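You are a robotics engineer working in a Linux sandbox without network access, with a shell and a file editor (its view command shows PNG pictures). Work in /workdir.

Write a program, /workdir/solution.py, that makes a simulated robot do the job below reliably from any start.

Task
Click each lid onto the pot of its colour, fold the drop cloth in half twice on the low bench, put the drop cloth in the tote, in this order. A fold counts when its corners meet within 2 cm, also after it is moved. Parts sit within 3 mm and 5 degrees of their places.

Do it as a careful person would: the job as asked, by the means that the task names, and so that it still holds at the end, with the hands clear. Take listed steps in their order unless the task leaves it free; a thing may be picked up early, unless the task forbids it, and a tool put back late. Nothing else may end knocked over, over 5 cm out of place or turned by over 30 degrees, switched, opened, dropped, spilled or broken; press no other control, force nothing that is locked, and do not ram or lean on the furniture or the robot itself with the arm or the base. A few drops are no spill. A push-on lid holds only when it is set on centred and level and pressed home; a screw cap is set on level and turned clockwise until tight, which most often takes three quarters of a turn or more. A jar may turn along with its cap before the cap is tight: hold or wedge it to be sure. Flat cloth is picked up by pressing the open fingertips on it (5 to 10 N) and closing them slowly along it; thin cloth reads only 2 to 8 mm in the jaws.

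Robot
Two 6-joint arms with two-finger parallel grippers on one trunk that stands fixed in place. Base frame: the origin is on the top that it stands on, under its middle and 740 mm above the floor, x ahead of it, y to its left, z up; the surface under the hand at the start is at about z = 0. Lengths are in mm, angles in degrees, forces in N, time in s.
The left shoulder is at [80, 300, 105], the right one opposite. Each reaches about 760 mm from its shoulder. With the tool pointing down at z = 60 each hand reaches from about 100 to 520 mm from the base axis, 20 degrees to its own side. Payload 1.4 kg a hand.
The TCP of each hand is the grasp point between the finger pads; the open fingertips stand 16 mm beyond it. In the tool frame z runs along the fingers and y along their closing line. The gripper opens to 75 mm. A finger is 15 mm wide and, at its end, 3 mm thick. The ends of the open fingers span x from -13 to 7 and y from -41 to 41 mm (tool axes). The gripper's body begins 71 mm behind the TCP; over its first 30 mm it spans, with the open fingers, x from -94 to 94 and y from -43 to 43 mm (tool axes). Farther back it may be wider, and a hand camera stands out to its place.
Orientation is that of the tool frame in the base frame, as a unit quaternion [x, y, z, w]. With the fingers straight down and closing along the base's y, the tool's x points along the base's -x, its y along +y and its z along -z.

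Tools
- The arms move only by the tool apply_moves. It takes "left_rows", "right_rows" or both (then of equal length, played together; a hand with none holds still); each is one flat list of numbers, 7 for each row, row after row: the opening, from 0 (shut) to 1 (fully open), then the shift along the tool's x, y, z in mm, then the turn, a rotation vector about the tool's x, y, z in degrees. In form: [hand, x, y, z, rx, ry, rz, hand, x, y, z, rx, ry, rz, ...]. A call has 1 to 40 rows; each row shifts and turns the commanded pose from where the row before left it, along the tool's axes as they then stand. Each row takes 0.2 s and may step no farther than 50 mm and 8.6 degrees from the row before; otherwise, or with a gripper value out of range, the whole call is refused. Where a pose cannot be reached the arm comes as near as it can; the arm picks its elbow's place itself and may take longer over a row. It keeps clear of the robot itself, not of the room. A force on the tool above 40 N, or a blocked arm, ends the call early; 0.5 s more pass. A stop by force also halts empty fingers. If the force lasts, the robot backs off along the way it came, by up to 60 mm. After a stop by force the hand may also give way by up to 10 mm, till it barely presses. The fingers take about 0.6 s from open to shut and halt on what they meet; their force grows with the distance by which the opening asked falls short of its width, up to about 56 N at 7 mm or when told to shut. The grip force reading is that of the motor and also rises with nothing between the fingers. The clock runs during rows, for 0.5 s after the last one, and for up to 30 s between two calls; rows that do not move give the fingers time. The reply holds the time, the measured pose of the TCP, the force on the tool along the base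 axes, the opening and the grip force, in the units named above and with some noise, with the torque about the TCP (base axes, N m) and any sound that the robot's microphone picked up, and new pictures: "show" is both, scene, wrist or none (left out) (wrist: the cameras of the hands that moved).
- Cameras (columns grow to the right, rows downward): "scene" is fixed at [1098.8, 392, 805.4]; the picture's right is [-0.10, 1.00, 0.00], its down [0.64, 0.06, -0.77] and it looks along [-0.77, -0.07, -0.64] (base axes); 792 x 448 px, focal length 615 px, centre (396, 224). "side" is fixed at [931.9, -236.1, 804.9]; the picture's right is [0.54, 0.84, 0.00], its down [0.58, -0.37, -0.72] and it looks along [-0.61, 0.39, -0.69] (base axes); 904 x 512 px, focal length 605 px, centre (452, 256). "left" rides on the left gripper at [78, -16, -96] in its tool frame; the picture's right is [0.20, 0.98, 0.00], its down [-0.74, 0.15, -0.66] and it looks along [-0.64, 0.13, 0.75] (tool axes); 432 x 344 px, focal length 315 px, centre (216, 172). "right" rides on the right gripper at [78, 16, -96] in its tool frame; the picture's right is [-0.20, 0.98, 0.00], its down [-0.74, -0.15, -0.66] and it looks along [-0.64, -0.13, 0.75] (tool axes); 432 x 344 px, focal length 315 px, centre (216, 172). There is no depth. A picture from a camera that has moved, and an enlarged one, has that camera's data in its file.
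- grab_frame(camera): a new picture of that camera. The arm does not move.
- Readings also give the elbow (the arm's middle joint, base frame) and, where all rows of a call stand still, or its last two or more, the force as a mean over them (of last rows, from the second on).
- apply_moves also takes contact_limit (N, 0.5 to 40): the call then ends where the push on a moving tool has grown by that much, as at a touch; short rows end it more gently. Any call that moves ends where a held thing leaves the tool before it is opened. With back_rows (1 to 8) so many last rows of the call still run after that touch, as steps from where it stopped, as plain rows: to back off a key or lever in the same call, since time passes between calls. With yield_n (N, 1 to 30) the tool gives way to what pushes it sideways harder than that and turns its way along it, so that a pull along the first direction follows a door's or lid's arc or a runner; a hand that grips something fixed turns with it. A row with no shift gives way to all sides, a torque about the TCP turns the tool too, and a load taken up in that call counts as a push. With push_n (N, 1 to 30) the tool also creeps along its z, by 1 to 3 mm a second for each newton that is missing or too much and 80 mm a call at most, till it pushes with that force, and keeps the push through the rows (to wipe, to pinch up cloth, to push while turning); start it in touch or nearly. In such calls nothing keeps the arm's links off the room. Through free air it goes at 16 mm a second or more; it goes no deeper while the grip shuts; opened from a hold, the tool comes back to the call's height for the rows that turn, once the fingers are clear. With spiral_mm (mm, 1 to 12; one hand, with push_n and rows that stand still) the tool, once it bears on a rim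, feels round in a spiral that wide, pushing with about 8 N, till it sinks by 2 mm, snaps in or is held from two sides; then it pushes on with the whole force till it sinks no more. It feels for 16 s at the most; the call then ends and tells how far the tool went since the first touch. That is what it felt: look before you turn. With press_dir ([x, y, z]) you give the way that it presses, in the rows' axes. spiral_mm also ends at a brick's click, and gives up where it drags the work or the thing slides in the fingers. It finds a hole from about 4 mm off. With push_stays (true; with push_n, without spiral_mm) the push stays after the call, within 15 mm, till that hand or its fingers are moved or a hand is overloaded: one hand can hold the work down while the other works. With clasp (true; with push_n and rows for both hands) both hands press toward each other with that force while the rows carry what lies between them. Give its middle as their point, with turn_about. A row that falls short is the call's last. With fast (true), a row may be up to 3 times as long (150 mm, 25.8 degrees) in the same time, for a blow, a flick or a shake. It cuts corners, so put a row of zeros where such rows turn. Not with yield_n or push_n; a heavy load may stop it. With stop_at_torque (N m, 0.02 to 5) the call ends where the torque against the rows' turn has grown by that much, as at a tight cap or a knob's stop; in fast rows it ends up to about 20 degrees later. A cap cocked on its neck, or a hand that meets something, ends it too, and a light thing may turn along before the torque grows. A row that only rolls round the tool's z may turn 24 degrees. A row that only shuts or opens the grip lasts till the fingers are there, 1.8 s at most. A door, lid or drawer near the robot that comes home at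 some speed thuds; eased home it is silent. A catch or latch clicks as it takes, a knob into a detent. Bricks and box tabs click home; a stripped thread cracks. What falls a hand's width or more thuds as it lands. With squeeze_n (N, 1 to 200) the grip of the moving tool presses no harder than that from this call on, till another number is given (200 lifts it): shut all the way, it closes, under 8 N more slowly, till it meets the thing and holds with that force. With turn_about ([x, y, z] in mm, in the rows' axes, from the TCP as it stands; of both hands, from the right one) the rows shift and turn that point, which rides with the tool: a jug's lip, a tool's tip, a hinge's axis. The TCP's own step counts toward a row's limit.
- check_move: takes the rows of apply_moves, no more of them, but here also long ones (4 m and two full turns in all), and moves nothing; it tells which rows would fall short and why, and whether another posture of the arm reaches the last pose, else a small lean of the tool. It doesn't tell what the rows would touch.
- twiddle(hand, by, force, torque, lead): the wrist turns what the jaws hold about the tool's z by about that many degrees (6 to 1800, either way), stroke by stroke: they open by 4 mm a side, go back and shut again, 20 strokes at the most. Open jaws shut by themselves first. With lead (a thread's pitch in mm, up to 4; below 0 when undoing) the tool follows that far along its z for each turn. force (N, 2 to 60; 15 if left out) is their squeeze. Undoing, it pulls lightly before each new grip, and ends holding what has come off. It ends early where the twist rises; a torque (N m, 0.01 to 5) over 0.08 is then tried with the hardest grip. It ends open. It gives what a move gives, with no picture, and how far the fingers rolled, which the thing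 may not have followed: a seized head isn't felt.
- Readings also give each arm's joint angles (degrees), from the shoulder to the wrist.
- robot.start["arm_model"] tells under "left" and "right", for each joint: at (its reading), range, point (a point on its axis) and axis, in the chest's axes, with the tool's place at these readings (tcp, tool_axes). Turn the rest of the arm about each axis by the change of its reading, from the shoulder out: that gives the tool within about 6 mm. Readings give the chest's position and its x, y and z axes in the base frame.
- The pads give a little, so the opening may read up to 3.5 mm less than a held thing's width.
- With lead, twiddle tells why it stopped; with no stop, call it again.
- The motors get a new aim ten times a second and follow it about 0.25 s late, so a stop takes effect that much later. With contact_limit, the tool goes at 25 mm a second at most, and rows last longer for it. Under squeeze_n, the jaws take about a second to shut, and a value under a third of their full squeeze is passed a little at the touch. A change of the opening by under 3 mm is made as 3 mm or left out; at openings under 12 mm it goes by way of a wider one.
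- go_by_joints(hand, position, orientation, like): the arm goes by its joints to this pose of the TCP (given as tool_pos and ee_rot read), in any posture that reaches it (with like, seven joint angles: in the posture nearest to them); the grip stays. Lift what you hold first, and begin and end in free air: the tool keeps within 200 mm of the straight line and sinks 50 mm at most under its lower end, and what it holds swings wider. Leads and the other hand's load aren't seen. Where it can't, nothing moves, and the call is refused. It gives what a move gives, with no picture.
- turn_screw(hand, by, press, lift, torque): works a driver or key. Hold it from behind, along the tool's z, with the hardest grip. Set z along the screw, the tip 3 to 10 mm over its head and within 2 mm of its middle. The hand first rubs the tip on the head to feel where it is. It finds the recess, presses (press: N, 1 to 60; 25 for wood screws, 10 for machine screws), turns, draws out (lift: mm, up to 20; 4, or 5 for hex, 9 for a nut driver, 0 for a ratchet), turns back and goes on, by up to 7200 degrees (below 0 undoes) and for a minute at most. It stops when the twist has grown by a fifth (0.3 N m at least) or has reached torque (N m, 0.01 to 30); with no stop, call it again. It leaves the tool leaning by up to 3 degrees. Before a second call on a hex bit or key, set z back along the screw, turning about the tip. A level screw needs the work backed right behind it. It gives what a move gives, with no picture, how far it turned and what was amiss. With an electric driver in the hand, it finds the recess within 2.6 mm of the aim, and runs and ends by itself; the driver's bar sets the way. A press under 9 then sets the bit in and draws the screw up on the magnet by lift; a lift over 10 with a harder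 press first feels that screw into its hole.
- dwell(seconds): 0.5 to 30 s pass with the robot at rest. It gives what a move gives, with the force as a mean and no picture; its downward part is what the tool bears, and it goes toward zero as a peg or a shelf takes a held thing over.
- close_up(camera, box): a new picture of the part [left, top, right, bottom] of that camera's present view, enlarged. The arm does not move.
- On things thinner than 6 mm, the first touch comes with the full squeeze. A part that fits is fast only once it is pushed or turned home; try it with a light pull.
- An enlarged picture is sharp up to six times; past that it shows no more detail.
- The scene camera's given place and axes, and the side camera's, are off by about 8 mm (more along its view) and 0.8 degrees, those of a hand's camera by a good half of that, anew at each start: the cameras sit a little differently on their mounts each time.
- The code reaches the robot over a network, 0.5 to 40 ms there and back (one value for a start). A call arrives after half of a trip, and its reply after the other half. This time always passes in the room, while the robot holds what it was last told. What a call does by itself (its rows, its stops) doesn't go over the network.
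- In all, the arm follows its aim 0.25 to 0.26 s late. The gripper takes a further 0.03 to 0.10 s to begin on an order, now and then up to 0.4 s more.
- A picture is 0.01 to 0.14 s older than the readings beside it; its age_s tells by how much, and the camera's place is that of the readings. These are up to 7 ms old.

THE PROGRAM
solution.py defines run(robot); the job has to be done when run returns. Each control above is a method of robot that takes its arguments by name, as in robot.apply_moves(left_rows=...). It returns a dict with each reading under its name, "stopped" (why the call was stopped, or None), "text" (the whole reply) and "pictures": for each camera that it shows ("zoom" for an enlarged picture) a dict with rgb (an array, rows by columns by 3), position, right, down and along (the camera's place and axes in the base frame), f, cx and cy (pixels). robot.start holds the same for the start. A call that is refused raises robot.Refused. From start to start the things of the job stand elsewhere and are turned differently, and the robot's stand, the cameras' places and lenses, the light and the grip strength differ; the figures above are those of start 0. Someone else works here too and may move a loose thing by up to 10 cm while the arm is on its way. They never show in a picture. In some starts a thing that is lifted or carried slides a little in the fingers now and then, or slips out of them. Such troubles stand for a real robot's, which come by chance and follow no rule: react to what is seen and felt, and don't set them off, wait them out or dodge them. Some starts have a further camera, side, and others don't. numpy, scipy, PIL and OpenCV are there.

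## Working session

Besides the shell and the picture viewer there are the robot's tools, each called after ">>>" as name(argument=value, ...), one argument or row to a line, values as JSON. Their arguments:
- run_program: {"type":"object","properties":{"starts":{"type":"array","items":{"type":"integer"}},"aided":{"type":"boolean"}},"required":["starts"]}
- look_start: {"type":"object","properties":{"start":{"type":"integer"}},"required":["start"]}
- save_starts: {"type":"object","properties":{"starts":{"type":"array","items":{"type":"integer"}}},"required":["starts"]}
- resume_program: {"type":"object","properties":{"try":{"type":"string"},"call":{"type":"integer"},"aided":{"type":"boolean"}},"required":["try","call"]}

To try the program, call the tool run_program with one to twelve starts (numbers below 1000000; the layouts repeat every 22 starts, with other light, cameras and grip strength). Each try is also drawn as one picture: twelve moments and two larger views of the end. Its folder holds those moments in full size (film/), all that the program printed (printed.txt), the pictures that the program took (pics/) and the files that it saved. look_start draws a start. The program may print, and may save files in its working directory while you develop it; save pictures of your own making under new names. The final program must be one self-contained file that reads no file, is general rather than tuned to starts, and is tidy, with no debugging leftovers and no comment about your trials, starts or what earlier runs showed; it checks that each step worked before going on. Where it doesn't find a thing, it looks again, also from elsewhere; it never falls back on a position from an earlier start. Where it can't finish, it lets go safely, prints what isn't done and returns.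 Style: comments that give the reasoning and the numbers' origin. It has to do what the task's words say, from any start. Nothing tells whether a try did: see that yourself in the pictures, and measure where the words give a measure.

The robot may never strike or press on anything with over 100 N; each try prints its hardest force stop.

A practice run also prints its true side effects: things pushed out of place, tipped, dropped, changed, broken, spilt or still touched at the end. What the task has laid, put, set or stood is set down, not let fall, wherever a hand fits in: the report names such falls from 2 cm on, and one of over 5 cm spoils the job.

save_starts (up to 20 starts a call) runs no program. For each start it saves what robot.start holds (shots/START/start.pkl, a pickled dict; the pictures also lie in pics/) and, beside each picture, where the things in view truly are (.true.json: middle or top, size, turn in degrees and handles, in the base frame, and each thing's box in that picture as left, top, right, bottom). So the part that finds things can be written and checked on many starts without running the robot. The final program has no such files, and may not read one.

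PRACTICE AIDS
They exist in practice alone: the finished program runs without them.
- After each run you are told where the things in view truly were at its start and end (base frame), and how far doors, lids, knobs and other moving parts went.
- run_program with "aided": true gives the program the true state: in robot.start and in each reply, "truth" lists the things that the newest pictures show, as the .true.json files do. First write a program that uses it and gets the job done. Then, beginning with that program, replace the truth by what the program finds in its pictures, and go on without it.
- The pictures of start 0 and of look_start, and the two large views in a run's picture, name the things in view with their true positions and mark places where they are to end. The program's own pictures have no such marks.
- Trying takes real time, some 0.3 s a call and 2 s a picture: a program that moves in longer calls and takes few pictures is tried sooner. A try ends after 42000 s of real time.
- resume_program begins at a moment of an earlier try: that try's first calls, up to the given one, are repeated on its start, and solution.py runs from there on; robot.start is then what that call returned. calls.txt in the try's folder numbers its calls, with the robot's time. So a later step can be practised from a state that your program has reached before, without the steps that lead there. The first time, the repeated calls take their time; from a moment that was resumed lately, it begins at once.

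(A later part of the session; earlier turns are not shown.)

```bash
cd /workdir; cat src/f_hands.py src/g_chart.py
```

```text
# ----------------------------------------------------------------------------
# Handling cloth: where the fingertips go matters, the hand's attitude less
# ----------------------------------------------------------------------------

def posture(arm, tip, wish, seed, rounds=4):
    """Joint angles near the seed that bring the fingertips there, with the tool's axes as
    near to the wish as the joints' ranges let them be."""
    q = seed.copy()
    low, high = arm.ends(9 * DEG)
    high[2] = 45 * DEG  # bent further, the elbow brings the hand too near the arm's foot
    for _ in range(rounds):
        points, axes, tool = arm.chain(q)
        at = points[6] + tool @ TIP
        excess = np.clip(q, low, high) - q
        # Weights in mm per radian: attitude, joint ends, size of the step.
        slopes = np.vstack([np.cross(axes, at - points[:6]).T, 8 * axes.T,
                            np.diag(40.0 * (excess != 0)), 6 * np.eye(6)])
        misfit = np.r_[tip - at, 8 * to_rotvec(wish @ tool.T), 40 * excess, np.zeros(6)]
        step = np.linalg.lstsq(slopes, misfit, rcond=None)[0]
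        q += step / max(1, np.abs(step).max() / (4 * DEG))
    return q


def through(stops, count):
    """So many points on each leg of the way through these stops."""
    return np.vstack([np.linspace(a, b, count + 1)[1:] for a, b in zip(stops, stops[1:])])


def blend(start, end, shares):
    """Tool axes so far on the way from start to end."""
    return start @ from_rotvec(to_rotvec(start.swapaxes(-1, -2) @ end) * np.clip(shares, 0, 1)[:, None])


def yaw_of(tool):
    """The yaw of tool_axes."""
    return heading(tool[..., 1]) - np.pi / 2


def shortfall(value, wanted, least):
    """A cost that grows as a value falls below what is wanted; endless below the least."""
    return np.where(value < least, np.inf, np.maximum(wanted - value, 0))


class Layer:
    """Cloth that lies anywhere on the bench up to this height."""

    def __init__(self, height):
        self.height = height

    def distance(self, points):
        return points[..., 2] - self.height


class Drape:
    """Cloth that hangs from a hand."""

    def __init__(self, tip):
        self.tip = tip

    def distance(self, points):
        return post_distance(points, self.tip, 45, self.tip[2] - 20)


class Hands(LidFitter):
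    # -- planning -------------------------------------------------------------

    def from_front(self, points):
        """How far these places lie from the bench's front edge, 230 mm beyond the board's middle."""
        return self.board_pose[0][0] + 230 - points[..., 0]

    def from_tote(self, points):
        return box_distance(points, self.tote.place, heading(self.tote.axes[:, 0]), np.r_[Tote.HALF, 999])

    def room(self, points, overhang=0.0):
        """How far these places lie from all that stands on the bench, and from its front edge."""
        # The board is 310 by 170 mm. What stands on it keeps 15 mm from its edge.
        middle, yaw = self.board_pose
        above, points = points[..., 2] > 25, at_height(points, 0)
        gaps = [box_distance(points, middle, yaw, [155, 85, 999]) + 15 * above,
                self.from_tote(points), self.from_front(points) + overhang, points[..., 0] + 60,
                norm(points) - 60]
        gaps += [box_distance(points, at_height(arm.base, 0), 0, [45, 105, 999])
                 for arm in self.arms]
        gaps += [norm(points - at_height(lid.place, 0)) - Lid.RADIUS for lid in self.lids.values()]
        return np.min(gaps, 0)

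    def room_for_fingers(self, places, tools, opening):
        return np.minimum(*(self.room(places + side * (opening / 2 + 4) * tools[..., 1])
                            for side in (-1, 1)))

    @staticmethod
    def bulge(arm, tools, way, opening):
        """How far the hand stands out beyond its fingertips in this direction."""
        spheres = arm.hand_bulk(opening)
        return ((unit(way)[..., None, :] @ tools)[..., 0, :] @ (spheres[:, :3] - TIP).T
                + spheres[:, 3]).max(-1)

    def strain_aloft(self, arm, tips):
        """The cost of holding the fingertips at these places (N, 3) in the air."""
        leans = np.arange(0, 121, 12)
        tools = tool_axes(heading(tips - arm.base)[:, None] + 0 * leans, leans * DEG)
        q = arm.for_tip(tips[:, None], tools)
        cost = shortfall(arm.room_in_joints(q) / DEG, 20, 8) / 2 + leans / 60
        q = q[np.arange(len(q)), cost.argmin(1)]
        return (cost.min(1) + shortfall(self.clearance(arm, q, 0), 45, 15) / 10
                + shortfall(norm((tips - arm.base)[:, :2]), 270, 205) / 20
                + np.where(tips[:, 2] < 95, shortfall(self.from_tote(tips), 60, 25) / 8, 0))

    def strain_at_bench(self, arm, places, yaws, spread=30, both_ways=False, opening=50,
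                        fence=None, alone=False):
        """For each place the cost and the tool axes of the easiest way to touch it, facing
        within so many degrees of its yaw (or, both ways, of the opposite one). A fence is the
        way from there to where the other hand will be."""
        places, yaws = np.atleast_2d(places), np.atleast_1d(yaws)
        single = len(places) == 1
        off, back, lean = grid(np.arange(-spread, spread + 1, 5 if single else 15),
                               np.arange(1 + both_ways), np.arange(-20, 46, 5 if single else 10))
        tools = tool_axes(yaws[:, None] + (off + 180 * back) * DEG, lean * DEG + 0 * yaws[:, None])
        q = np.array([arm.for_tip(places[:, None] + up * UP, tools) for up in (0, 45)])
        cost = shortfall(arm.room_in_joints(q).min(0) / DEG, 14, 4)
        cost += np.abs(lean - 8) / 8 + np.abs(off) / 5 + 4 * back
        cost += shortfall(self.room_for_fingers(places[:, None], tools, opening), 25, 10) / 3
        if fence is not None:
            fence = np.atleast_2d(fence)[:, None]
            cost += shortfall(norm(fence) / 2 - self.bulge(arm, tools, fence, opening), 32, 20) / 2
        rows, best = np.arange(len(places))[:, None], np.argsort(cost)[:, :150 if single else 5]
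        q, cost = q[:, rows, best], cost[rows, best]
        cost += shortfall(self.clearance(arm, q[0], opening, touch=30), 25, 4) / 3
        if single and not alone:
            cost += shortfall(self.gap_between(arm, q).min(0), 35, 8) / 3
        return cost.min(1), tools[rows[:, 0], best[rows[:, 0], cost.argmin(1)]]

    def plan_touch(self, arm, place, yaw, **options):
        cost, tools = self.strain_at_bench(arm, place, yaw, **options)
        if np.isinf(cost[0]):
            raise Trouble(f"the cloth lies out of the {arm.name} hand's reach")
        return tools[0]

    # -- moving ---------------------------------------------------------------

    def tip_path(self, arm, tips, wish=None):
        """A joint path along these fingertip places. The attitude goes over to a new wish,
        and as the hand rises to fingers that point outward, which reach highest."""
        # The wrist cannot hold the hand up right in front of its own foot.
        out = (tips - arm.base) * [1, 1, 0]
        tips = tips + unit(out) * np.maximum(np.minimum(215, 120 + tips[:, 2] / 2) - norm(out), 0)[:, None]
        old, arm.wish = arm.wish, arm.wish if wish is None else wish
        lows = pose_line((UP, old), (UP, arm.wish), len(tips) + 1)[1][1:]
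        # Rolled so, the jaws lie flat in the plane of the hanging cloth.
        roll = -70 * DEG * np.sin(arm.hold.yaw) if arm.hold else 0.0
        highs = tool_axes(heading(tips - arm.base), 70 * DEG + 0 * tips[:, 2]) @ turn(2, roll)
        axes = blend(lows, highs, (tips[:, 2] - 130) / 380)
        path = [arm.q]
        for tip, wanted in zip(tips, blend(arm.pose[1], axes, np.arange(1, len(tips) + 1) / 20)):
            path.append(posture(arm, tip, wanted, path[-1]))
        place, tool = arm.forward(np.array(path[1:]))
        if norm(place + tool @ TIP - tips).max() > 40:
            raise Trouble(f"the {arm.name} arm cannot reach")

    def carry(self, ways, wishes=None, speed=150.0, rest=0, ease=(2, 3)):
        """Moves these arms' fingertips together through their stops."""
        paths = {arm: self.tip_path(arm, through([arm.tip, *stops], max(4, 48 // len(stops))),
                                    (wishes or {}).get(arm)) for arm, stops in ways.items()}
        arm = next(iter(paths))
        note('carry', {a.name: ways[a][-1] for a in ways}, 'gap', self.gap_between(arm, paths[arm], paths.get(self.other(arm))).min(), 'clear', [int(self.clearance(a, paths[a], touch=60).min()) for a in paths])
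        if not self.follow(paths, speed, rest, ease):
            raise Trouble(f"the cloth was not carried through: {self.stop}")

    def among(self, cloth, move):
        """Makes a free move that also keeps off the cloth."""
        things, self.things = self.things, self.things + cloth
        try:
            return move()
        finally:
            self.things = things

    def look_at(self, arm, target, yaw, cloth, distance=270):
        """A picture of a place from about that far, as steep as can be, facing about this way;
        None if the camera cannot get there."""
        off, lean, far = grid(np.arange(-90, 91, 15), np.arange(-25, 46, 10),
                              np.arange(220, 461, 40))
        tools, mount = tool_axes(yaw + off * DEG, lean * DEG), self.mounts[arm]
        sight = tools @ (mount.ray(mount.size * [0.5, 0.28]) @ mount.tool)
        q = arm.inverse(target - far[:, None] * sight - tools @ mount.mount[0], tools)
        cost = np.abs(off) / 12 + np.abs(far - distance) / 30 + 12 * (1 + sight[:, 2])
        cost += shortfall(arm.room_in_joints(q) / DEG, 12, 4)
        # Pots and tote, 62 mm high, should not stand in the line of sight.
        cost += shortfall(self.room(target + 62 * sight / sight[:, 2:]), 45, -np.inf) / 6

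        def go():
            free = np.flatnonzero(self.is_free(arm, q, 20))
            for k in free[np.argsort(cost[free])][:8]:
                path = self.route(arm, q[k])
                if path is not None and self.follow({arm: path}, 260):
                    return self.hand_shot(arm)
            return None

        return self.among(cloth, go)

    def press_on(self, arm, place, tool, force):
        """From just above: presses the fingertips on the cloth. False if one stands on a thing."""
        self.straight(arm, place + 7 * UP - tool @ TIP, tool, speed=50, rest=1)
        self.settle(arm, place + 6 * UP, 3, 3)
        self.dip(arm, arm.tip[2] - place[2])
        self.bear(arm, -force * UP)
        arm.wish = tool
        note('pressed', arm.tip - place, self.reply[arm.name + '_force'], 'level', np.arcsin(arm.pose[1][2, 1]) / DEG)
        # The joints' friction adds up to 7 N to what the press reads.
        if self.reply[arm.name + "_force"][2] > force + 11:
            self.bear(arm, 0 * UP, 2)
            return False
        return True

    def shut_on_cloth(self, arm, force):
        # Under squeeze_n the jaws shut slowly, and then keep squeezing as the cloth gives.
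        # Rows that stand quite still would each wait for the fingers.
        stir = np.outer(np.arange(8) % 2, np.eye(6)[5]) * 0.3 * DEG
        if not self.send({arm: arm.aim + stir}, {arm: np.zeros(8)}, squeeze_n=50):
            self.bear(arm, -force * UP)
            self.send({arm: [arm.aim] * 2}, squeeze_n=50)
        self.bear(arm, 0 * UP, 2)
        note('shut', arm.tip, arm.opening, arm.squeeze)
        return arm.opening >= 0.6  # empty jaws read 0, a single layer about 1.5 mm

    def draw_finger(self, arm, stroke):
        """Narrows the jaws while the hand moves along, so that one fingertip stays where it is
        and the other makes this stroke. The jaws follow only steps of over 3 mm."""
        shares = np.linspace(0, 1, int(norm(stroke) / 3.5) + 1)[1:]
        shares, (place, tool) = np.r_[shares, 1, 1], arm.pose
        aims = self.aims_for(arm, arm.inverse(place + np.outer(shares, stroke) / 2, tool))
        self.send({arm: aims}, {arm: (arm.opening - shares * norm(stroke)) / JAW})


# ----------------------------------------------------------------------------
# Seeing the cloth on the bench
# ----------------------------------------------------------------------------

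HEM = 9.0  # a dark stitch line runs this far inside each edge


class Corner:
    """A corner of the cloth's outline; inward is the heading of its bisector. So much of each
    edge as blunt tells is missing next to the apex, where the tip is tucked under."""

    def __init__(self, place, inward, blunt=0.0):
        self.place, self.inward, self.blunt = at_height(place, 1.0), inward, blunt
        self.angle = 90 * DEG
        self.straight = 0.0  # the share of the worse edge that lies on a line
        self.hems = np.zeros(2)  # how dark the stitch lines are, right and left

    def edge(self, side):
        """The way along the right (-1) or left (1) edge, and the way out over it."""
        way = self.inward + side * self.angle / 2
        return along(way), along(way + side * np.pi / 2)

    @property
    def square(self):
        return abs(self.angle - 90 * DEG) < 14 * DEG and self.straight > 0.6

    @property
    def hemmed(self):
        """Only a true corner that lies about flat shows the stitch line along both edges."""
        return self.hems.min() > 0.013

    @property
    def flat(self):
        return self.hemmed and 55 < self.angle / DEG < 117 and self.straight > 0.25

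    @property
    def likely(self):
        """Worth a closer look; from afar the stitches are faint."""
        return self.flat or self.square and (self.hems.min() > 0.005 or self.hems.max() > 0.02)

    def __repr__(self):
        return '%s(%s in %.0f angle %.0f straight %.2f hems %s)' % ('Blunt' if self.blunt else 'Corner', self.place[:2], self.inward / DEG, self.angle / DEG, self.straight, self.hems * 100)


class Chart:
    """A square of the bench as seen from above, drawn from one picture."""

    def __init__(self, shot, centre, half, room, step=1.0, z=1.0):
        self.shot, self.step = shot, step
        count = len(np.arange(-half, half + 1, step))
        self.places = square_round(centre, half, step, z).reshape(count, count, 3)
        # Things up to the pots' and the tote's height may stand in the line of sight.
        way = shot.place - self.places
        self.seen = shot.sees(self.places)
        for up in (0, 30, 62):
            self.seen &= room(self.places + way * up / way[..., 2:]) > 4
        blur = max(0.6, 0.5 * step / shot.mm_per_pixel(centre))
        rgb = cv2.GaussianBlur(shot.rgb.astype(np.float32), (0, 0), blur)
        red, self.light, blue = (np.log(shot.sample(rgb[..., c], self.places) + 6) for c in range(3))
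        # Cloth that faces up is about 0.25 paler than the wood. The weight of red is the one
        # at which the warm sun and its shadows cancel.
        self.pale = blue - 0.75 * red
        self.pale -= self.level_of_wood()
        self.cloth = np.clip((self.pale - 0.05) / 0.12, 0, 1) * self.seen

    def level_of_wood(self):
        """A plane through the commonest low values; sheen and lens shade tilt it."""
        if self.seen.sum() < 200:
            return 0.0
        offsets = (self.places - self.places.mean((0, 1)))[..., :2] / 100
        terms = np.dstack([offsets, np.ones(self.seen.shape)])
        level = np.percentile(self.pale[self.seen], 30)
        for _ in range(5):
            wood = self.seen & (np.abs(self.pale - level) < 0.08)
            a = terms[wood]
            level = terms @ np.linalg.solve(a.T @ a + np.diag([0.03, 0.03, 1e-6]) * (len(a) + 1),
                                            a.T @ self.pale[wood])
        return level

    def at(self, image, points):
        index = (np.asarray(points) - self.places[0, 0]) / self.step
        return map_coordinates(image, [index[..., 0], index[..., 1]], float, order=1)

    def corner_fits(self, places, headings, lengths):
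        """How well right angles at these places, facing these ways, part cloth from wood. An
        edge counts as far as both its sides are in view; 12 mm of it give a fit of 0.7."""
        fits = []
        for way in headings:
            sides = []
            for side in (-1, 1):
                ahead, out = Corner(UP, way).edge(side)
                edge = places[:, None] + lengths[:, None] * ahead
                inner, outer = edge - 3.5 * out, edge + 4 * out
                seen = self.at(self.seen, inner) * self.at(self.seen, outer)
                steps = (self.at(self.cloth, inner) - self.at(self.cloth, outer)) * seen
                beyond = places[:, None] + np.arange(-9, 4, 4)[:, None] * ahead + 4 * out
                sides.append(steps.sum(1) / (seen.sum(1) + 1.2) - 0.3 * self.at(self.cloth, beyond).mean(1))
            fits.append(np.minimum(*sides))
        return np.array(fits)

    def stack(self, expected, reach):
        """The outline's corner where several layers lie on each other, or None."""
        places = square_round(expected.place, reach, max(1.5, reach / 35), 1.0)
        headings = expected.inward + np.arange(-21, 22, 3) * DEG
        fits = self.corner_fits(places, headings, np.arange(7, 56, 4))
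        way, k = np.nonzero(fits > fits.max() - 0.06)
        close = norm(places[k] - places[fits.max(0).argmax()]) < 12
        corner = Corner(places[k[close]].mean(0), headings[way[close]].mean())
        corner.hems = np.array([self.stitches(corner, side) for side in (-1, 1)])
        note('stack', fits.max(), corner, 'expected', expected.place)
        return corner if fits.max() > 0.5 else None

    def best_fits(self, apexes, headings, blunt):
        """The four best corners with their apex in this mask."""
        every = max(1, round((2 + blunt / 20) / self.step))
        places = self.places[::every, ::every][apexes[::every, ::every]]
        fits = self.corner_fits(places, headings, blunt + np.arange(7, 40, 4))
        found = []
        while fits.size and fits.max() > 0.45 and len(found) < 4:
            way, k = np.unravel_index(fits.argmax(), fits.shape)
            found.append(self.refine(Corner(places[k], headings[way], blunt)))
            fits[:, norm(places - places[k]) < 22] = 0
        return found

    def corners(self, near, reach, inward, spread):
        """The corners within reach of a place that face about this way, the best first."""
        cloth = (self.cloth > 0.5).astype(np.uint8)
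        rim = cv2.morphologyEx(cloth, cv2.MORPH_GRADIENT, np.ones((5, 5), np.uint8)) > 0
        outside = np.minimum(cv2.distanceTransform(1 - cloth, cv2.DIST_L2, 3), 99) * self.step
        within = self.seen & (norm((self.places - near)[..., :2]) < reach)
        headings = inward + np.arange(-spread, spread + DEG, 8 * DEG)
        found = self.best_fits(within & rim, headings, 0)
        for corner in self.best_fits(within & (outside > 4) & (outside < 24), headings, 22):
            corner.place += (self.at(outside, corner.place[None]) - 3) * along(corner.inward)
            if corner.flat and corner.square and all(norm(corner.place - other.place) > 25
                                                     for other in found if other.flat):
                found.append(corner)
        return sorted(found, key=lambda c: (c.flat, c.square), reverse=True)

    def refine(self, corner):
        """Lays the corner's two edges on the steepest steps from cloth to wood."""
        lengths = corner.blunt + np.arange(5, 46, 1.5)
        for reach in (6, 3):
            steps = np.arange(-reach - 2, reach + 2.1, 0.5)
            lines, shares = [], []
            for side in (-1, 1):
                ahead, out = corner.edge(side)
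                points = corner.place + lengths[:, None, None] * ahead + steps[:, None] * out
                pale = self.at(self.pale, points)
                drop = pale[:, :-6] - pale[:, 6:]
                found = steps[3:-3][drop.argmax(1)]
                seen = self.at(self.seen, points).min(1) > 0.9
                sharp = seen & (drop.max(1) > 0.06)
                weights, line = sharp.astype(float), np.zeros(2)
                terms = np.c_[np.ones(len(lengths)), lengths / 25]
                for _ in range(4):
                    weighted = terms.T * weights
                    line = np.linalg.solve(weighted @ terms + 0.02 * np.eye(2), weighted @ found)
                    weights = sharp / (1 + (found - terms @ line) ** 2)
                shares.append((weights > 0.35).sum() / max(seen.sum(), 14))
                lines.append((corner.place + line[0] * out, unit(ahead + line[1] / 25 * out)))
            (a, right), (b, left) = lines
            shift = np.linalg.solve(np.c_[right[:2], -left[:2]], (b - a)[:2])[0]
            corner.place, corner.inward = a + shift * right, heading(right + left)
            corner.angle, corner.straight = np.arccos(right @ left), min(shares)
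        corner.hems = np.array([self.stitches(corner, side) for side in (-1, 1)])
        return corner

    def stitches(self, corner, side):
        """How much darker than its two sides the best wavy line just inside an edge is."""
        ahead, out = corner.edge(side)
        points = (corner.place + (0.7 * corner.blunt + np.arange(13, 47, 1.5))[:, None, None] * ahead
                  - (HEM + np.arange(-5, 6.1, 0.5))[:, None] * out)
        apart = max(2.0, 2.2 * self.shot.mm_per_pixel(corner.place)) * out
        middle, *sides = (self.at(self.light, points + k * apart) for k in (0, -1, 1))
        seen = self.at(self.seen, points).min(1) > 0.9
        # Clipped, so that a short, dark crease does not pass for a line.
        sums = np.zeros(points.shape[1])
        for darkness in np.clip(np.minimum(*sides) - middle, -0.02, 0.03)[seen]:
            sums = darkness + maximum_filter1d(sums, 3)
        return sums.max() / max(seen.sum(), 12)

    def disc(self, radius):
        return cv2.getStructuringElement(cv2.MORPH_ELLIPSE, (2 * round(radius / self.step) + 1,) * 2)

    def silhouette(self):
        """Where crumpled cloth hides the wood, and where that can be told. Its shaded sides
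        are not pale, but sharp edges enclose them. The wood's grain runs along y."""
        smooth = cv2.GaussianBlur(self.pale, (0, 0), 1.5 / self.step)
        slope_x, slope_y = np.gradient(smooth, self.step)
        slope = np.hypot(0.5 * slope_x, slope_y)
        sure = cv2.erode(self.seen.astype(np.uint8), self.disc(5)) > 0
        grain = np.median(slope[sure]) if sure.any() else 0
        mask = sure & ((slope > max(0.012, 5 * grain)) | (smooth > 0.13))
        mask = cv2.morphologyEx(mask.astype(np.uint8), cv2.MORPH_CLOSE, self.disc(6))
        mask = cv2.erode(binary_fill_holes(mask).astype(np.uint8), self.disc(2))
        return cv2.morphologyEx(mask, cv2.MORPH_OPEN, self.disc(4)), sure


def cloth_places(charts):
    """The largest patch that most of these charts show as cloth. What stands high above the
    bench falls on other places in each view, and is voted out."""
    masks, sure = np.array([chart.silhouette() for chart in charts]).swapaxes(0, 1)
    cloth = (masks & sure).sum(0) > 0.6 * sure.sum(0)
    labels = cv2.connectedComponents(cv2.dilate(cloth.astype(np.uint8), charts[0].disc(8)))[1]
    largest = np.bincount(labels[cloth], minlength=1).argmax()
    return charts[0].places[cloth & (labels == largest)]
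```

```bash
cd /workdir; cat src/h_spread.py
```

```text
# ----------------------------------------------------------------------------
# Spreading the crumpled cloth: getting the two corners of a short edge in hand
# ----------------------------------------------------------------------------

LENGTH, WIDTH = 500.0, 350.0  # the cloth's sides
LONG, SHORT = LENGTH - 20, WIDTH - 20  # what is left of them between two pinches
DIAGONAL = np.hypot(LONG, SHORT)
# A hanging corner tucks itself under unless it is dragged from its first touch: the hands go
# 1.6 times as far ahead as they sink. These are the ends of their way: ahead of where the corner
# comes to lie, and up from where it just touches the bench.
FLAP_WAY = ((-100, 32), (125, -108))
GENTLY = (3, 6)  # easing out over a whole swing of the cloth leaves it hanging still
ALOFT = 540.0  # held this high, a long edge hangs clear of the pots
# How a hand may face where only the hold matters.
ANY_SCOOP, ANY_NIP = {"spread": 45, "both_ways": True}, {"spread": 25, "both_ways": True}


class Pinch:
    """A way to pinch a corner. The middle of the open fingertips comes down at inset along its
    bisector; let go, the corner comes to lie at held from them."""

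    def __init__(self, inset, opening, held, yaw=0.0, tilt=0.0):
        self.inset, self.opening, self.held, self.yaw, self.tilt = inset, opening, held, yaw, tilt

    def place(self, corner):
        return corner.place + self.inset * along(corner.inward)


def scoop(inset, yaw=0.0):
    """The fingertips stand on the bench to both sides of the corner. That gets all that lies
    there, but can crush a single corner for good."""
    return Pinch(inset, 2 * inset + 17, inset, yaw)


def nip(layers, side):
    """One fingertip stands on the cloth, 32 mm in and higher by its thickness; the other pushes
    the corner up to it. Such a corner drops flat again."""
    return Pinch(11.5, 41, 19, side * 90 * DEG, layers * 2 * DEG)


class Hold:
    """How a hand has pinched a corner, relative to the corner's bisector. A pinch cannot turn
    over, so only one of the corner's edges can run to the other hand without a twist. The hold
    is fit if that one is known to be the short edge."""

    def __init__(self, arm, corner, pinch):
        self.neat, self.fit = corner.flat, False
        self.inset = np.array([pinch.held, (arm.tip - corner.place) @ along(corner.inward + np.pi / 2), 0])
        self.yaw = wrap(yaw_of(arm.pose[1]) - corner.inward)
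        self.setbacks = 0


class Frames:
    """Places on the bench with a way ahead; across runs from the far arm's side to the near
    arm's. Indexing picks some of them."""

    def __init__(self, origin, yaw, side):
        self.origin, self.yaw, self.side = origin, yaw, side

    def __getitem__(self, index):
        return Frames(self.origin[index], self.yaw[index], self.side)

    def __call__(self, ahead, across=0.0, up=0.0):
        ahead, across, up = (np.asarray(length)[..., None] for length in (ahead, across, up))
        return (self.origin + ahead * along(self.yaw)
                + across * self.side * along(self.yaw + np.pi / 2) + up * UP)

    def measure(self, place):
        """How far ahead and across a place lies."""
        return ((place - self.origin) @ turn(2, self.yaw))[:2] * [1, self.side]


def cheapest(frames, rough, finer, finest):
    """The frame with the least sum of three costs. Each thins out the field for the next,
    dearer one; the last takes it a thousand at a time."""
    total = rough(frames)
    frames, total = frames[np.isfinite(total)], total[np.isfinite(total)]
    total = total + finer(frames)
    order, least, best = np.argsort(total), np.inf, None
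    for first in range(0, len(order), 1000):
        part = order[first:first + 1000]
        if total[part[0]] + 4 >= least:
            break
        costs = total[part] + finest(frames[part])
        if costs.min() < least:
            least, best = costs.min(), frames[part[costs.argmin()]]
    if not best:
        raise Trouble("the arms find no room for the cloth")
    note('frame', best.origin, best.yaw / DEG, 'cost', least)
    return best


def outermost(places, way):
    """The tip of a patch of cloth in this direction, taken as a corner."""
    tip = places[(places @ way).argmax()]
    near = places[norm(places - tip) < 35]
    return Corner(tip, heading(unit(near.mean(0) - tip) - 0.4 * way))


class Spreader(Hands):
    # The cloth is worked on between board and tote. The arm next to that place is called the
    # near one; the far one only just gets there.
    @cached_property
    def middle(self):
        return at_height((self.board + self.tote.place) / 2, 0)

    @cached_property
    def near(self):
        return min(self.arms, key=lambda arm: norm(arm.base - self.middle))

    @property
    def far(self):
        return self.other(self.near)

    def look_for_tote(self):
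        """Looks where the tote was seen, or else over the whole bench."""
        for anew in (not self.tote, True):
            around = densest(self.fixed_shots(), ("blue",), 90) if anew else self.tote.place
            self.among([Layer(100)], lambda: self.park(square_round(around, 150, 100, 30)))
            if self.find_tote(around):
                return
        raise Trouble("the tote is not in sight")

    def frames(self, yaws, step=20.0):
        x, y, yaw = grid(np.arange(130, 620, step), self.middle[1] + np.arange(-400, 401, step),
                         yaws * DEG)
        return Frames(np.c_[x, y, 0 * x], yaw, self.near.side)

    def chart(self, shot, centre, half=150, step=1.25):
        keep(self, shot)
        return Chart(shot, at_height(centre, 0), half, self.room, step)

    def drapes(self, height):
        return [Layer(height)] + [Drape(arm.tip) for arm in self.arms if arm.hold]

    # -- taking hold and letting go -------------------------------------------

    def approach(self, arm, corner, pinch, **options):
        """Brings the open fingers over a corner. Gives their attitude and the close view."""
        place = pinch.place(corner)
        tool = self.plan_touch(arm, place, corner.inward + pinch.yaw, opening=pinch.opening, **options)
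        self.set_jaws({arm: pinch.opening}, 2)
        hover = place + 42 * tool[:, 2] / tool[2, 2]  # back along the fingers, the corner stays in view
        self.among(self.drapes(35), lambda: self.travel(arm, arm.for_tip(hover, tool)))
        return tool, self.chart(self.hand_shot(arm), corner.place, 80, 0.75)

    def close_on(self, arm, corner, pinch, tool):
        note('pinch', arm.name, corner, 'yaw', yaw_of(tool) / DEG, 'lean', np.arccos(-tool[2, 2]) / DEG)
        place = pinch.place(corner)
        tool = from_rotvec(np.cross(along(corner.inward), UP) * pinch.tilt) @ tool
        if (self.room_for_fingers(place, tool, arm.opening) > 8 and self.press_on(arm, place, tool, 7)
                and self.shut_on_cloth(arm, 7)):
            arm.hold = Hold(arm, corner, pinch)
            see(self, 'shut', arm, corner)
        else:
            self.let_go([arm])
        return arm.hold is not None

    def take_end(self, arm, end):
        """Pinches an end of the cloth, whatever its shape; after a miss, farther in."""
        if end.flat and self.try_corner(arm, end):
            return
        for deeper in (0, 25):
            tool, chart = self.approach(arm, end, scoop(20), **ANY_SCOOP)
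            seen = self.find_end(chart, end.place, end.inward, 30)
            if seen and (seen.flat or not end.flat):
                end = seen
            if deeper:
                end = Corner(end.place + deeper * along(end.inward), end.inward)
            if self.close_on(arm, end, scoop(20), tool):
                return
        raise Trouble("the fingers missed the cloth")

    def try_corner(self, arm, corner):
        """Nips a corner if it looks right from close by too. Gives it, or None."""
        pinch = nip(1, self.near.side * (1 if arm is self.near else -1))
        for _ in range(2):
            try:
                tool, chart = self.approach(arm, corner, pinch, **ANY_NIP)
            except Trouble as trouble:
                note('no approach', corner, trouble)
                return None
            corners = chart.corners(corner.place, 30, corner.inward, 32 * DEG)
            note('close', corners)
            close = next((c for c in corners if c.flat or c.square and corner.flat), None)
            close = close or corner.flat and chart.stack(corner, 25)
            if not close:
                return None
            corner = close
            if self.close_on(arm, corner, pinch, tool):
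                arm.hold.neat = True
                return corner
        return None

    def take_corner(self, arm, places, wanted=None):
        """Looks at these places in turn, and pinches the first flat corner that is wanted, or
        else another."""
        def candidates():
            others = []
            for place in places:
                self.set_jaws({arm: JAW})
                shot = self.look_at(arm, place, heading(place - arm.base), self.drapes(70), 300)
                corners = self.chart(shot, place, 180).corners(place, 160, 0, np.pi) if shot else []
                note('corners', arm.name, place, corners)
                for corner in corners:
                    if corner.likely and (not wanted or wanted(corner)):
                        yield corner
                    elif corner.likely:
                        others.append(corner)
            yield from sorted(others, key=lambda corner: not corner.flat)

        tried = []
        for corner in candidates():
            if all(norm(corner.place - old.place) > 25 or corner.flat > old.flat for old in tried):
                tried.append(corner)
                taken = self.try_corner(arm, corner)
                if taken:
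                    return taken
        return None

    def let_go(self, arms, height=110):
        self.set_jaws({arm: 45 for arm in arms})
        for arm in arms:
            arm.hold, arm.dropped = None, arm.tip
        self.carry({arm: [arm.tip + 15 * UP, at_height(arm.tip, max(arm.tip[2] + 20, height))]
                    for arm in arms}, speed=120)

    def put_down(self, arm):
        """Lowers what this hand holds onto free bench, and lets go."""
        other = self.other(arm)
        if not other.hold:
            self.among(self.drapes(100), lambda: self.park(at_height(arm.tip, 0)[None], [other]))
        places = self.frames(np.zeros(1)).origin
        cost = (norm(places - at_height(arm.tip, 0)) / 40
                + shortfall(self.room(places), 60 + arm.tip[2] / 4, 20) / 8)
        for up in (50, min(arm.tip[2], 450)):
            cost += self.strain_aloft(arm, places + up * UP)
        if other.hold:
            cost += shortfall(norm((places - other.tip)[:, :2]), 280, 0) / 10
        for _ in range(3):
            place = places[cost.argmin()]
            cost += 20 * (norm(places - place) < 80)
            if arm.opening < 0.4 or arm.tip[2] < 70 and self.room(arm.tip) > 0:
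                break
            with suppress(Trouble):
                high = max(arm.tip[2], 110)
                self.carry({arm: [at_height(arm.tip, high), at_height(place, high), place + 50 * UP]})
        with suppress(Trouble):
            self.let_go([arm])

    def regroup(self, last):
        """After a setback the better hold, if it is a true corner, is kept for the next attempt."""
        for arm in self.arms:
            if arm.opening < 0.4:
                arm.hold = None
        holders = [arm for arm in (self.near, self.far) if arm.hold]
        for arm in sorted(holders, key=lambda arm: (arm.hold.fit, arm.hold.neat)):
            arm.hold.setbacks += 1
            if last or self.other(arm).hold or not arm.hold.neat or arm.hold.setbacks > 2:
                self.put_down(arm)

    # -- the cloth as it lies ---------------------------------------------------

    def find_cloth(self):
        """The places on the bench that the cloth covers."""
        field = square_round(self.middle, 300, 60, 0)
        self.among([Layer(100)], lambda: self.park(field[self.room(field) > 0]))
        shots = self.fixed_shots(box_corners(self.middle + 30 * UP, [300, 400, 30]))
        places = cloth_places([self.chart(shot, self.middle, 440, 3) for shot in shots])
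        centre = places.mean(0) if len(places) > 200 else self.middle
        radial = heading(centre - self.near.base)
        self.set_jaws({self.near: JAW})
        shots += [self.look_at(self.near, centre, radial + off * DEG, [Layer(100)], 460)
                  for off in (-60, 60)]
        return cloth_places([self.chart(shot, centre, 340, 2.5) for shot in shots if shot])

    def ends_for(self, arm, places):
        """The ends of this patch of cloth that the hand can take, the best first, with their
        costs. A thin end that sticks out is likely a single layer close to a corner."""
        centre, options = places.mean(0), []
        for way in RING[::2]:
            end = outermost(places, way)
            place = end.place + 20 * along(end.inward)
            # Behind the heap an end may be only its top; the end last held has led nowhere.
            cost = ((norm(places - end.place) < 70).sum() / 40 - norm(end.place - centre) / 20
                    + 3 * way @ unit(centre - arm.base) + shortfall(self.room(place), 40, 15)
                    + shortfall(norm(end.place - arm.dropped), 130, 0) / 3
                    + self.strain_at_bench(arm, place, end.inward, opening=60, **ANY_SCOOP)[0][0] / 4)
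            options.append((cost, end))
        ends = []
        for cost, end in sorted(options, key=lambda option: option[0]):
            if cost < np.inf and all(norm(end.place - other.place) > 110 for _, other in ends):
                ends.append((cost, end))
        return ends

    def take_any_end(self):
        """A hand takes a flat corner, or else some end; the near hand if it can."""
        places = self.find_cloth()
        if len(places) < 400:
            raise Trouble("the cloth is not in sight")
        for arm in sorted(self.arms, key=lambda arm: norm(arm.base - places.mean(0)) - 60 * (arm is self.near)):
            ends = [end for _, end in self.ends_for(arm, places)]
            if ends:
                self.among([Layer(100)], lambda: self.park(places[::200], [self.other(arm)]))
            if self.take_corner(arm, [end.place for end in ends[:4]]):
                return
            for end in ends[:3]:
                with suppress(Trouble):
                    return self.take_end(arm, self.look_for_end(arm, end, 40) or end)
        raise Trouble("no end of the cloth is to be had")

    def find_end(self, chart, near, inward, reach):
        """The cloth's end that points against this heading: a flat corner, or just its tip."""
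        places = cloth_places([chart])
        places = places[norm(places - near) < reach + 35]
        if len(places) * chart.step ** 2 < 300:
            return None
        tip = outermost(places, -along(inward))
        flat = [c for c in chart.corners(tip.place, 100, inward, 96 * DEG) if c.flat]
        return min(flat, key=lambda corner: norm(corner.place - tip.place), default=tip)

    def look_for_end(self, arm, expected, reach):
        """Follows the cloth's end with the camera, till it is in the middle of the view."""
        self.set_jaws({arm: JAW})
        end, place = None, expected.place
        for _ in range(3):
            shot = self.look_at(arm, place, expected.inward, self.drapes(60), 300)
            end = shot and self.find_end(self.chart(shot, place, 190), place, expected.inward, reach)
            if not end or norm(end.place - place) < 50 or norm(end.place - expected.place) > 150:
                break
            place = end.place
        return end

    # -- the tail: the lowest point of hanging cloth is at or near a corner -----

    def plan_tail(self, holder, taker, length):
        def lying(f):
            return sum(shortfall(self.room(f(ahead)), 80, least) for ahead, least
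                       in ((-60, 10), (0, 45), (150, -20))) / 10

        def holding(f):
            return (self.strain_aloft(holder, f(-70, 0, length + 20))
                    + self.strain_aloft(holder, f(240, 0, length - 190))
                    + np.abs(wrap(f.yaw - heading(f(0) - taker.base))) / (15 * DEG)
                    + shortfall(-norm(f(0) - at_height(taker.base, 0)), -480, -580) / 10)

        def taking(f):
            return sum(self.strain_at_bench(taker, f(ahead), f.yaw)[0] for ahead in (-30, 60)) / 2

        return cheapest(self.frames(np.arange(-90, 91, 15)), lying, holding, taking)

    def take_tail(self, holder):
        """Hangs the cloth from one hand and drags its tail onto the bench for the other. Gives
        about how much cloth is between them."""
        taker = self.other(holder)
        length = DIAGONAL - 40 if holder.hold.neat else 480 if holder.opening < 3.3 else 380
        for _ in range(3):
            frame = self.plan_tail(holder, taker, length)
            self.among(self.drapes(100), lambda: self.park(frame(0)[None], [taker]))
            self.carry({holder: [holder.tip + 50 * UP, frame(-70, 0, min(length + 100, 570))]}, speed=220)
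            self.shake(np.cross(UP, unit(at_height(holder.tip - holder.base, 0))))
            self.carry({holder: [frame(-70, 0, length + 20)]}, rest=8)
            self.carry({holder: [frame(90, 0, length - 75), frame(240, 0, length - 190)]}, speed=130)
            end = self.look_for_end(taker, Corner(frame(0), frame.yaw), 150)
            # A tail that has not touched the bench shows beyond the hand, or not at all.
            ahead = (end.place - frame(0)) @ along(frame.yaw) if end else 170
            length = np.clip(length - min(ahead, 170), 280, DIAGONAL)
            note('tail', frame(0), end, 'ahead', ahead, 'length', length)
            if ahead < 110:
                with suppress(Trouble):
                    self.take_end(taker, end)
                    return length
        raise Trouble("the cloth's tail is not to be had")

    # -- two hands ------------------------------------------------------------

    def stretch(self, least):
        """Takes the hands apart in the air till the cloth holds them back, and shakes it out.
        Gives their distance."""
        far, near = self.far, self.near
        # Between the arms, and ahead enough for both to be at ease.
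        frame = Frames(np.array([380, near.side * (250 - least) / 3, ALOFT]), 0.0, near.side)
        goals = {far: frame(0), near: frame(0, least)}
        self.carry({arm: [arm.tip + 45 * UP * (arm.tip[2] < 400), goal] for arm, goal in goals.items()},
                   {arm: tool_axes(heading(goal - arm.base)) for arm, goal in goals.items()},
                   speed=200, rest=1)
        self.shake(along(0.0))
        span = norm(near.tip - far.tip)
        while span < DIAGONAL:
            self.carry({near: [near.tip + frame(0, 24) - frame(0)]}, speed=90, rest=1)
            gain, span = norm(near.tip - far.tip) - span, norm(near.tip - far.tip)
            if gain < 13:
                break
        self.carry({near: [near.tip + frame(0, -50) - frame(0)]})
        self.shake(along(0.0))
        return span

    def shake(self, way):
        """Swings the cloth to and fro near its own pace of about once a second. That throws
        off a flap that hangs over the held edge."""
        beats, aims = np.array([1, 0, -1, 0] * 3 + [0] * 4), {}
        for arm in (arm for arm in self.arms if arm.hold):
            strokes = {0: np.zeros(6)}
            for beat in (1, -1):
                q = arm.q
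                for reach in np.arange(1, 6) * 22:
                    farther = posture(arm, arm.tip + beat * reach * way, arm.pose[1], q)
                    if np.abs(farther - arm.q).max() > 28 * DEG or not self.is_free(arm, farther)[0]:
                        break
                    q = farther
                strokes[beat] = q - arm.q
            aims[arm] = [arm.aim + strokes[beat] for beat in beats]
            note('shake', arm.name, [int(norm(arm.forward(arm.q + strokes[b])[0] - arm.pose[0])) for b in (1, -1)])
        self.send(aims, fast=True)
        if any(arm.opening < 0.4 for arm in aims):
            raise Trouble("the cloth has slipped out")

    def plan_flap(self, taker, holds, inward):
        """The origin is where the corner comes to lie; inward is its bisector in the frame."""
        def lying(f):
            clear = sum(shortfall(self.room(f(*at)), wanted, least) for at, wanted, least in (
                ((-90, 0), 40, 5), ((0, 0), 90, 45), ((80, -70), 40, -10), ((80, 70), 40, -10)))
            # Where it hangs at first, the cloth has to keep off the trunk and the arms' feet.
            line = np.linspace(*(across for across, _ in holds.values()), 3)
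            return (clear + sum(shortfall(f(FLAP_WAY[0][0], at)[:, 0], 190, 110)
                                + shortfall(self.from_front(f(200, at)), 50, -np.inf) / 4 for at in line)) / 8

        def holding(f):
            return sum(self.strain_aloft(arm, f(ahead, across, max(up + rise, 50)))
                       for arm, (across, up) in holds.items() for ahead, rise in FLAP_WAY
                       ) + shortfall(-norm(f(0) - at_height(taker.base, 0)), -460, -580) / 12

        def taking(f):
            return sum(self.strain_at_bench(taker, f(*at), f.yaw + f.side * inward + np.pi / 2, 15, True, 41)[0]
                       for at in ((-30, 0), (45, 40), (45, -40))) / 3

        return cheapest(self.frames(np.arange(-40, 41, 10)), lying, holding, taking)

    def way_to_rest(self, arm, frame, across):
        """Lays the hand's end of the cloth down beyond the flap, if need be on pots or tote."""
        ahead, share, up = grid(np.arange(120, 301, 20), [1, 0.85, 0.7, 0.55], [50, 105, 140])
        places = frame(ahead, share * across, up)
        cost = (self.strain_aloft(arm, places) + up / 30 + 10 * (1 - share)
                + np.abs(ahead - 110 - 0.5 * arm.tip[2]) / 25
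                + shortfall(self.from_front(places), 60, -np.inf) / 8
                + np.where(up < 100, shortfall(self.room(places), 60, 30) / 8, 0))
        place = places[cost.argmin()]
        high = max(place[2], min(arm.tip[2], 105))
        stops = [at_height(place, high), place]
        return [at_height(arm.tip, high), *stops] if arm.tip[2] < high - 20 else stops

    def regrip(self, taker, holds, inward, wanted):
        """Drags a hanging corner onto the bench, where it lies flat; one hand lets go and takes
        it. holds: how far across and up from that corner each hand is."""
        frame = self.plan_flap(taker, holds, inward)
        (back, high), (ahead, low) = FLAP_WAY
        above = np.clip(ALOFT - max(up for _, up in holds.values()), high, high + 50)
        self.carry({arm: [frame(back, across, up + above)] for arm, (across, up) in holds.items()},
                   speed=200, rest=2, ease=GENTLY)
        see(self, 'hang')
        self.carry({arm: [frame(back + 1, across, up + high), frame(ahead, across, max(up + low, 50))]
                    for arm, (across, up) in holds.items()}, speed=170)
        self.carry({arm: self.way_to_rest(arm, frame, across) for arm, (across, _) in holds.items()
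                    if arm is taker or arm.tip[2] > 230})
        see(self, 'flaps')
        self.let_go([taker])
        toward = np.sign(holds[taker][0] - holds[self.other(taker)][0])
        places = [frame(-25), frame(80, -70 * toward), frame(0, 110 * toward), frame(-90, -50 * toward),
                  frame(60, 210 * toward)]
        corner = self.take_corner(taker, places, lambda corner: wanted(corner, frame))
        if not corner:
            raise Trouble("no corner of the cloth lies flat")
        note('landed', (corner.place - frame(0)) @ turn(2, frame.yaw), wanted(corner, frame))
        return wanted(corner, frame)

    def take_flap(self, taker, span, edge):
        """One hand takes the corner that a short edge joins to the other hand's. That edge hangs
        at right angles to a held long edge, else at the angle that the span leaves it. Raising
        the taker lifts the other corners off the bench, and brings the far hand nearer."""
        keeper, way = self.other(taker), 1 if taker is self.near else -1
        if edge and span < LONG + 10:
            angle, tilt, length = 90 * DEG, 20 * DEG, SHORT - 11
        else:
            angle = np.arccos(np.clip(SHORT / (span + 30), SHORT / DIAGONAL, 0.77))
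            tilt, length = (8 if taker is self.near else 20) * DEG, SHORT - 25  # a round ridge
        holds = {keeper: length * np.array([-way * np.cos(angle - tilt), np.sin(angle - tilt)])}
        holds[taker] = holds[keeper] + max(span - 25, 230) * np.array([way * np.cos(tilt), np.sin(tilt)])
        self.regrip(taker, holds, way * (angle - tilt - 45 * DEG), lambda corner, frame: (
            norm(corner.place - taker.dropped) > 110 and norm(corner.place - keeper.tip) < SHORT + 25))

    def take_lower_corner(self, taker, span):
        """A fit hand changes to the corner at the end of its long edge. Laid down, that one shows
        its other face, so the new hold is fit as well, and diagonal to the other hand's."""
        way, fit = 1 if taker is self.far else -1, taker.hold.fit
        holds = {taker: (0, LONG - 11), self.other(taker): (way * max(span - 15, 230), LONG - 11)}
        meant = self.regrip(taker, holds, way * 45 * DEG,
                            lambda corner, frame: norm(corner.place - frame(20)) < 130)
        taker.hold.fit = fit and meant

    def take_short_edge(self):
        """From the cloth as it lies or is held to its hanging untwisted by a short edge. A hand
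        that takes a short edge's other end is fit by that; the hand that waits is not changed."""
        far, near = self.far, self.near
        if not (far.hold or near.hold):
            self.take_any_end()
            see(self, 'end')
        least, fresh = 250, None
        if not (far.hold and near.hold):
            least = np.clip(self.take_tail(near if near.hold else far) - 130, 230, 450)
            see(self, 'tail %d' % least)
        for _ in range(7):
            span = self.stretch(least)
            short = span < SHORT + 50
            if short and fresh:
                fresh.hold.fit = True
            see(self, 'span %d' % span)
            fit = [arm for arm in (near, far) if arm.hold.fit]
            if short and len(fit) == 2:
                return
            if short:
                self.take_lower_corner(fit[0] if fit else near, span)
                fresh = None
            else:
                edge, fresh = fresh is not None, far if near.hold.fit else near
                self.take_flap(fresh, span, edge)
            least = np.clip(norm(near.tip - far.tip) - 50, 250, 420)
        raise Trouble("the cloth does not open out")
```

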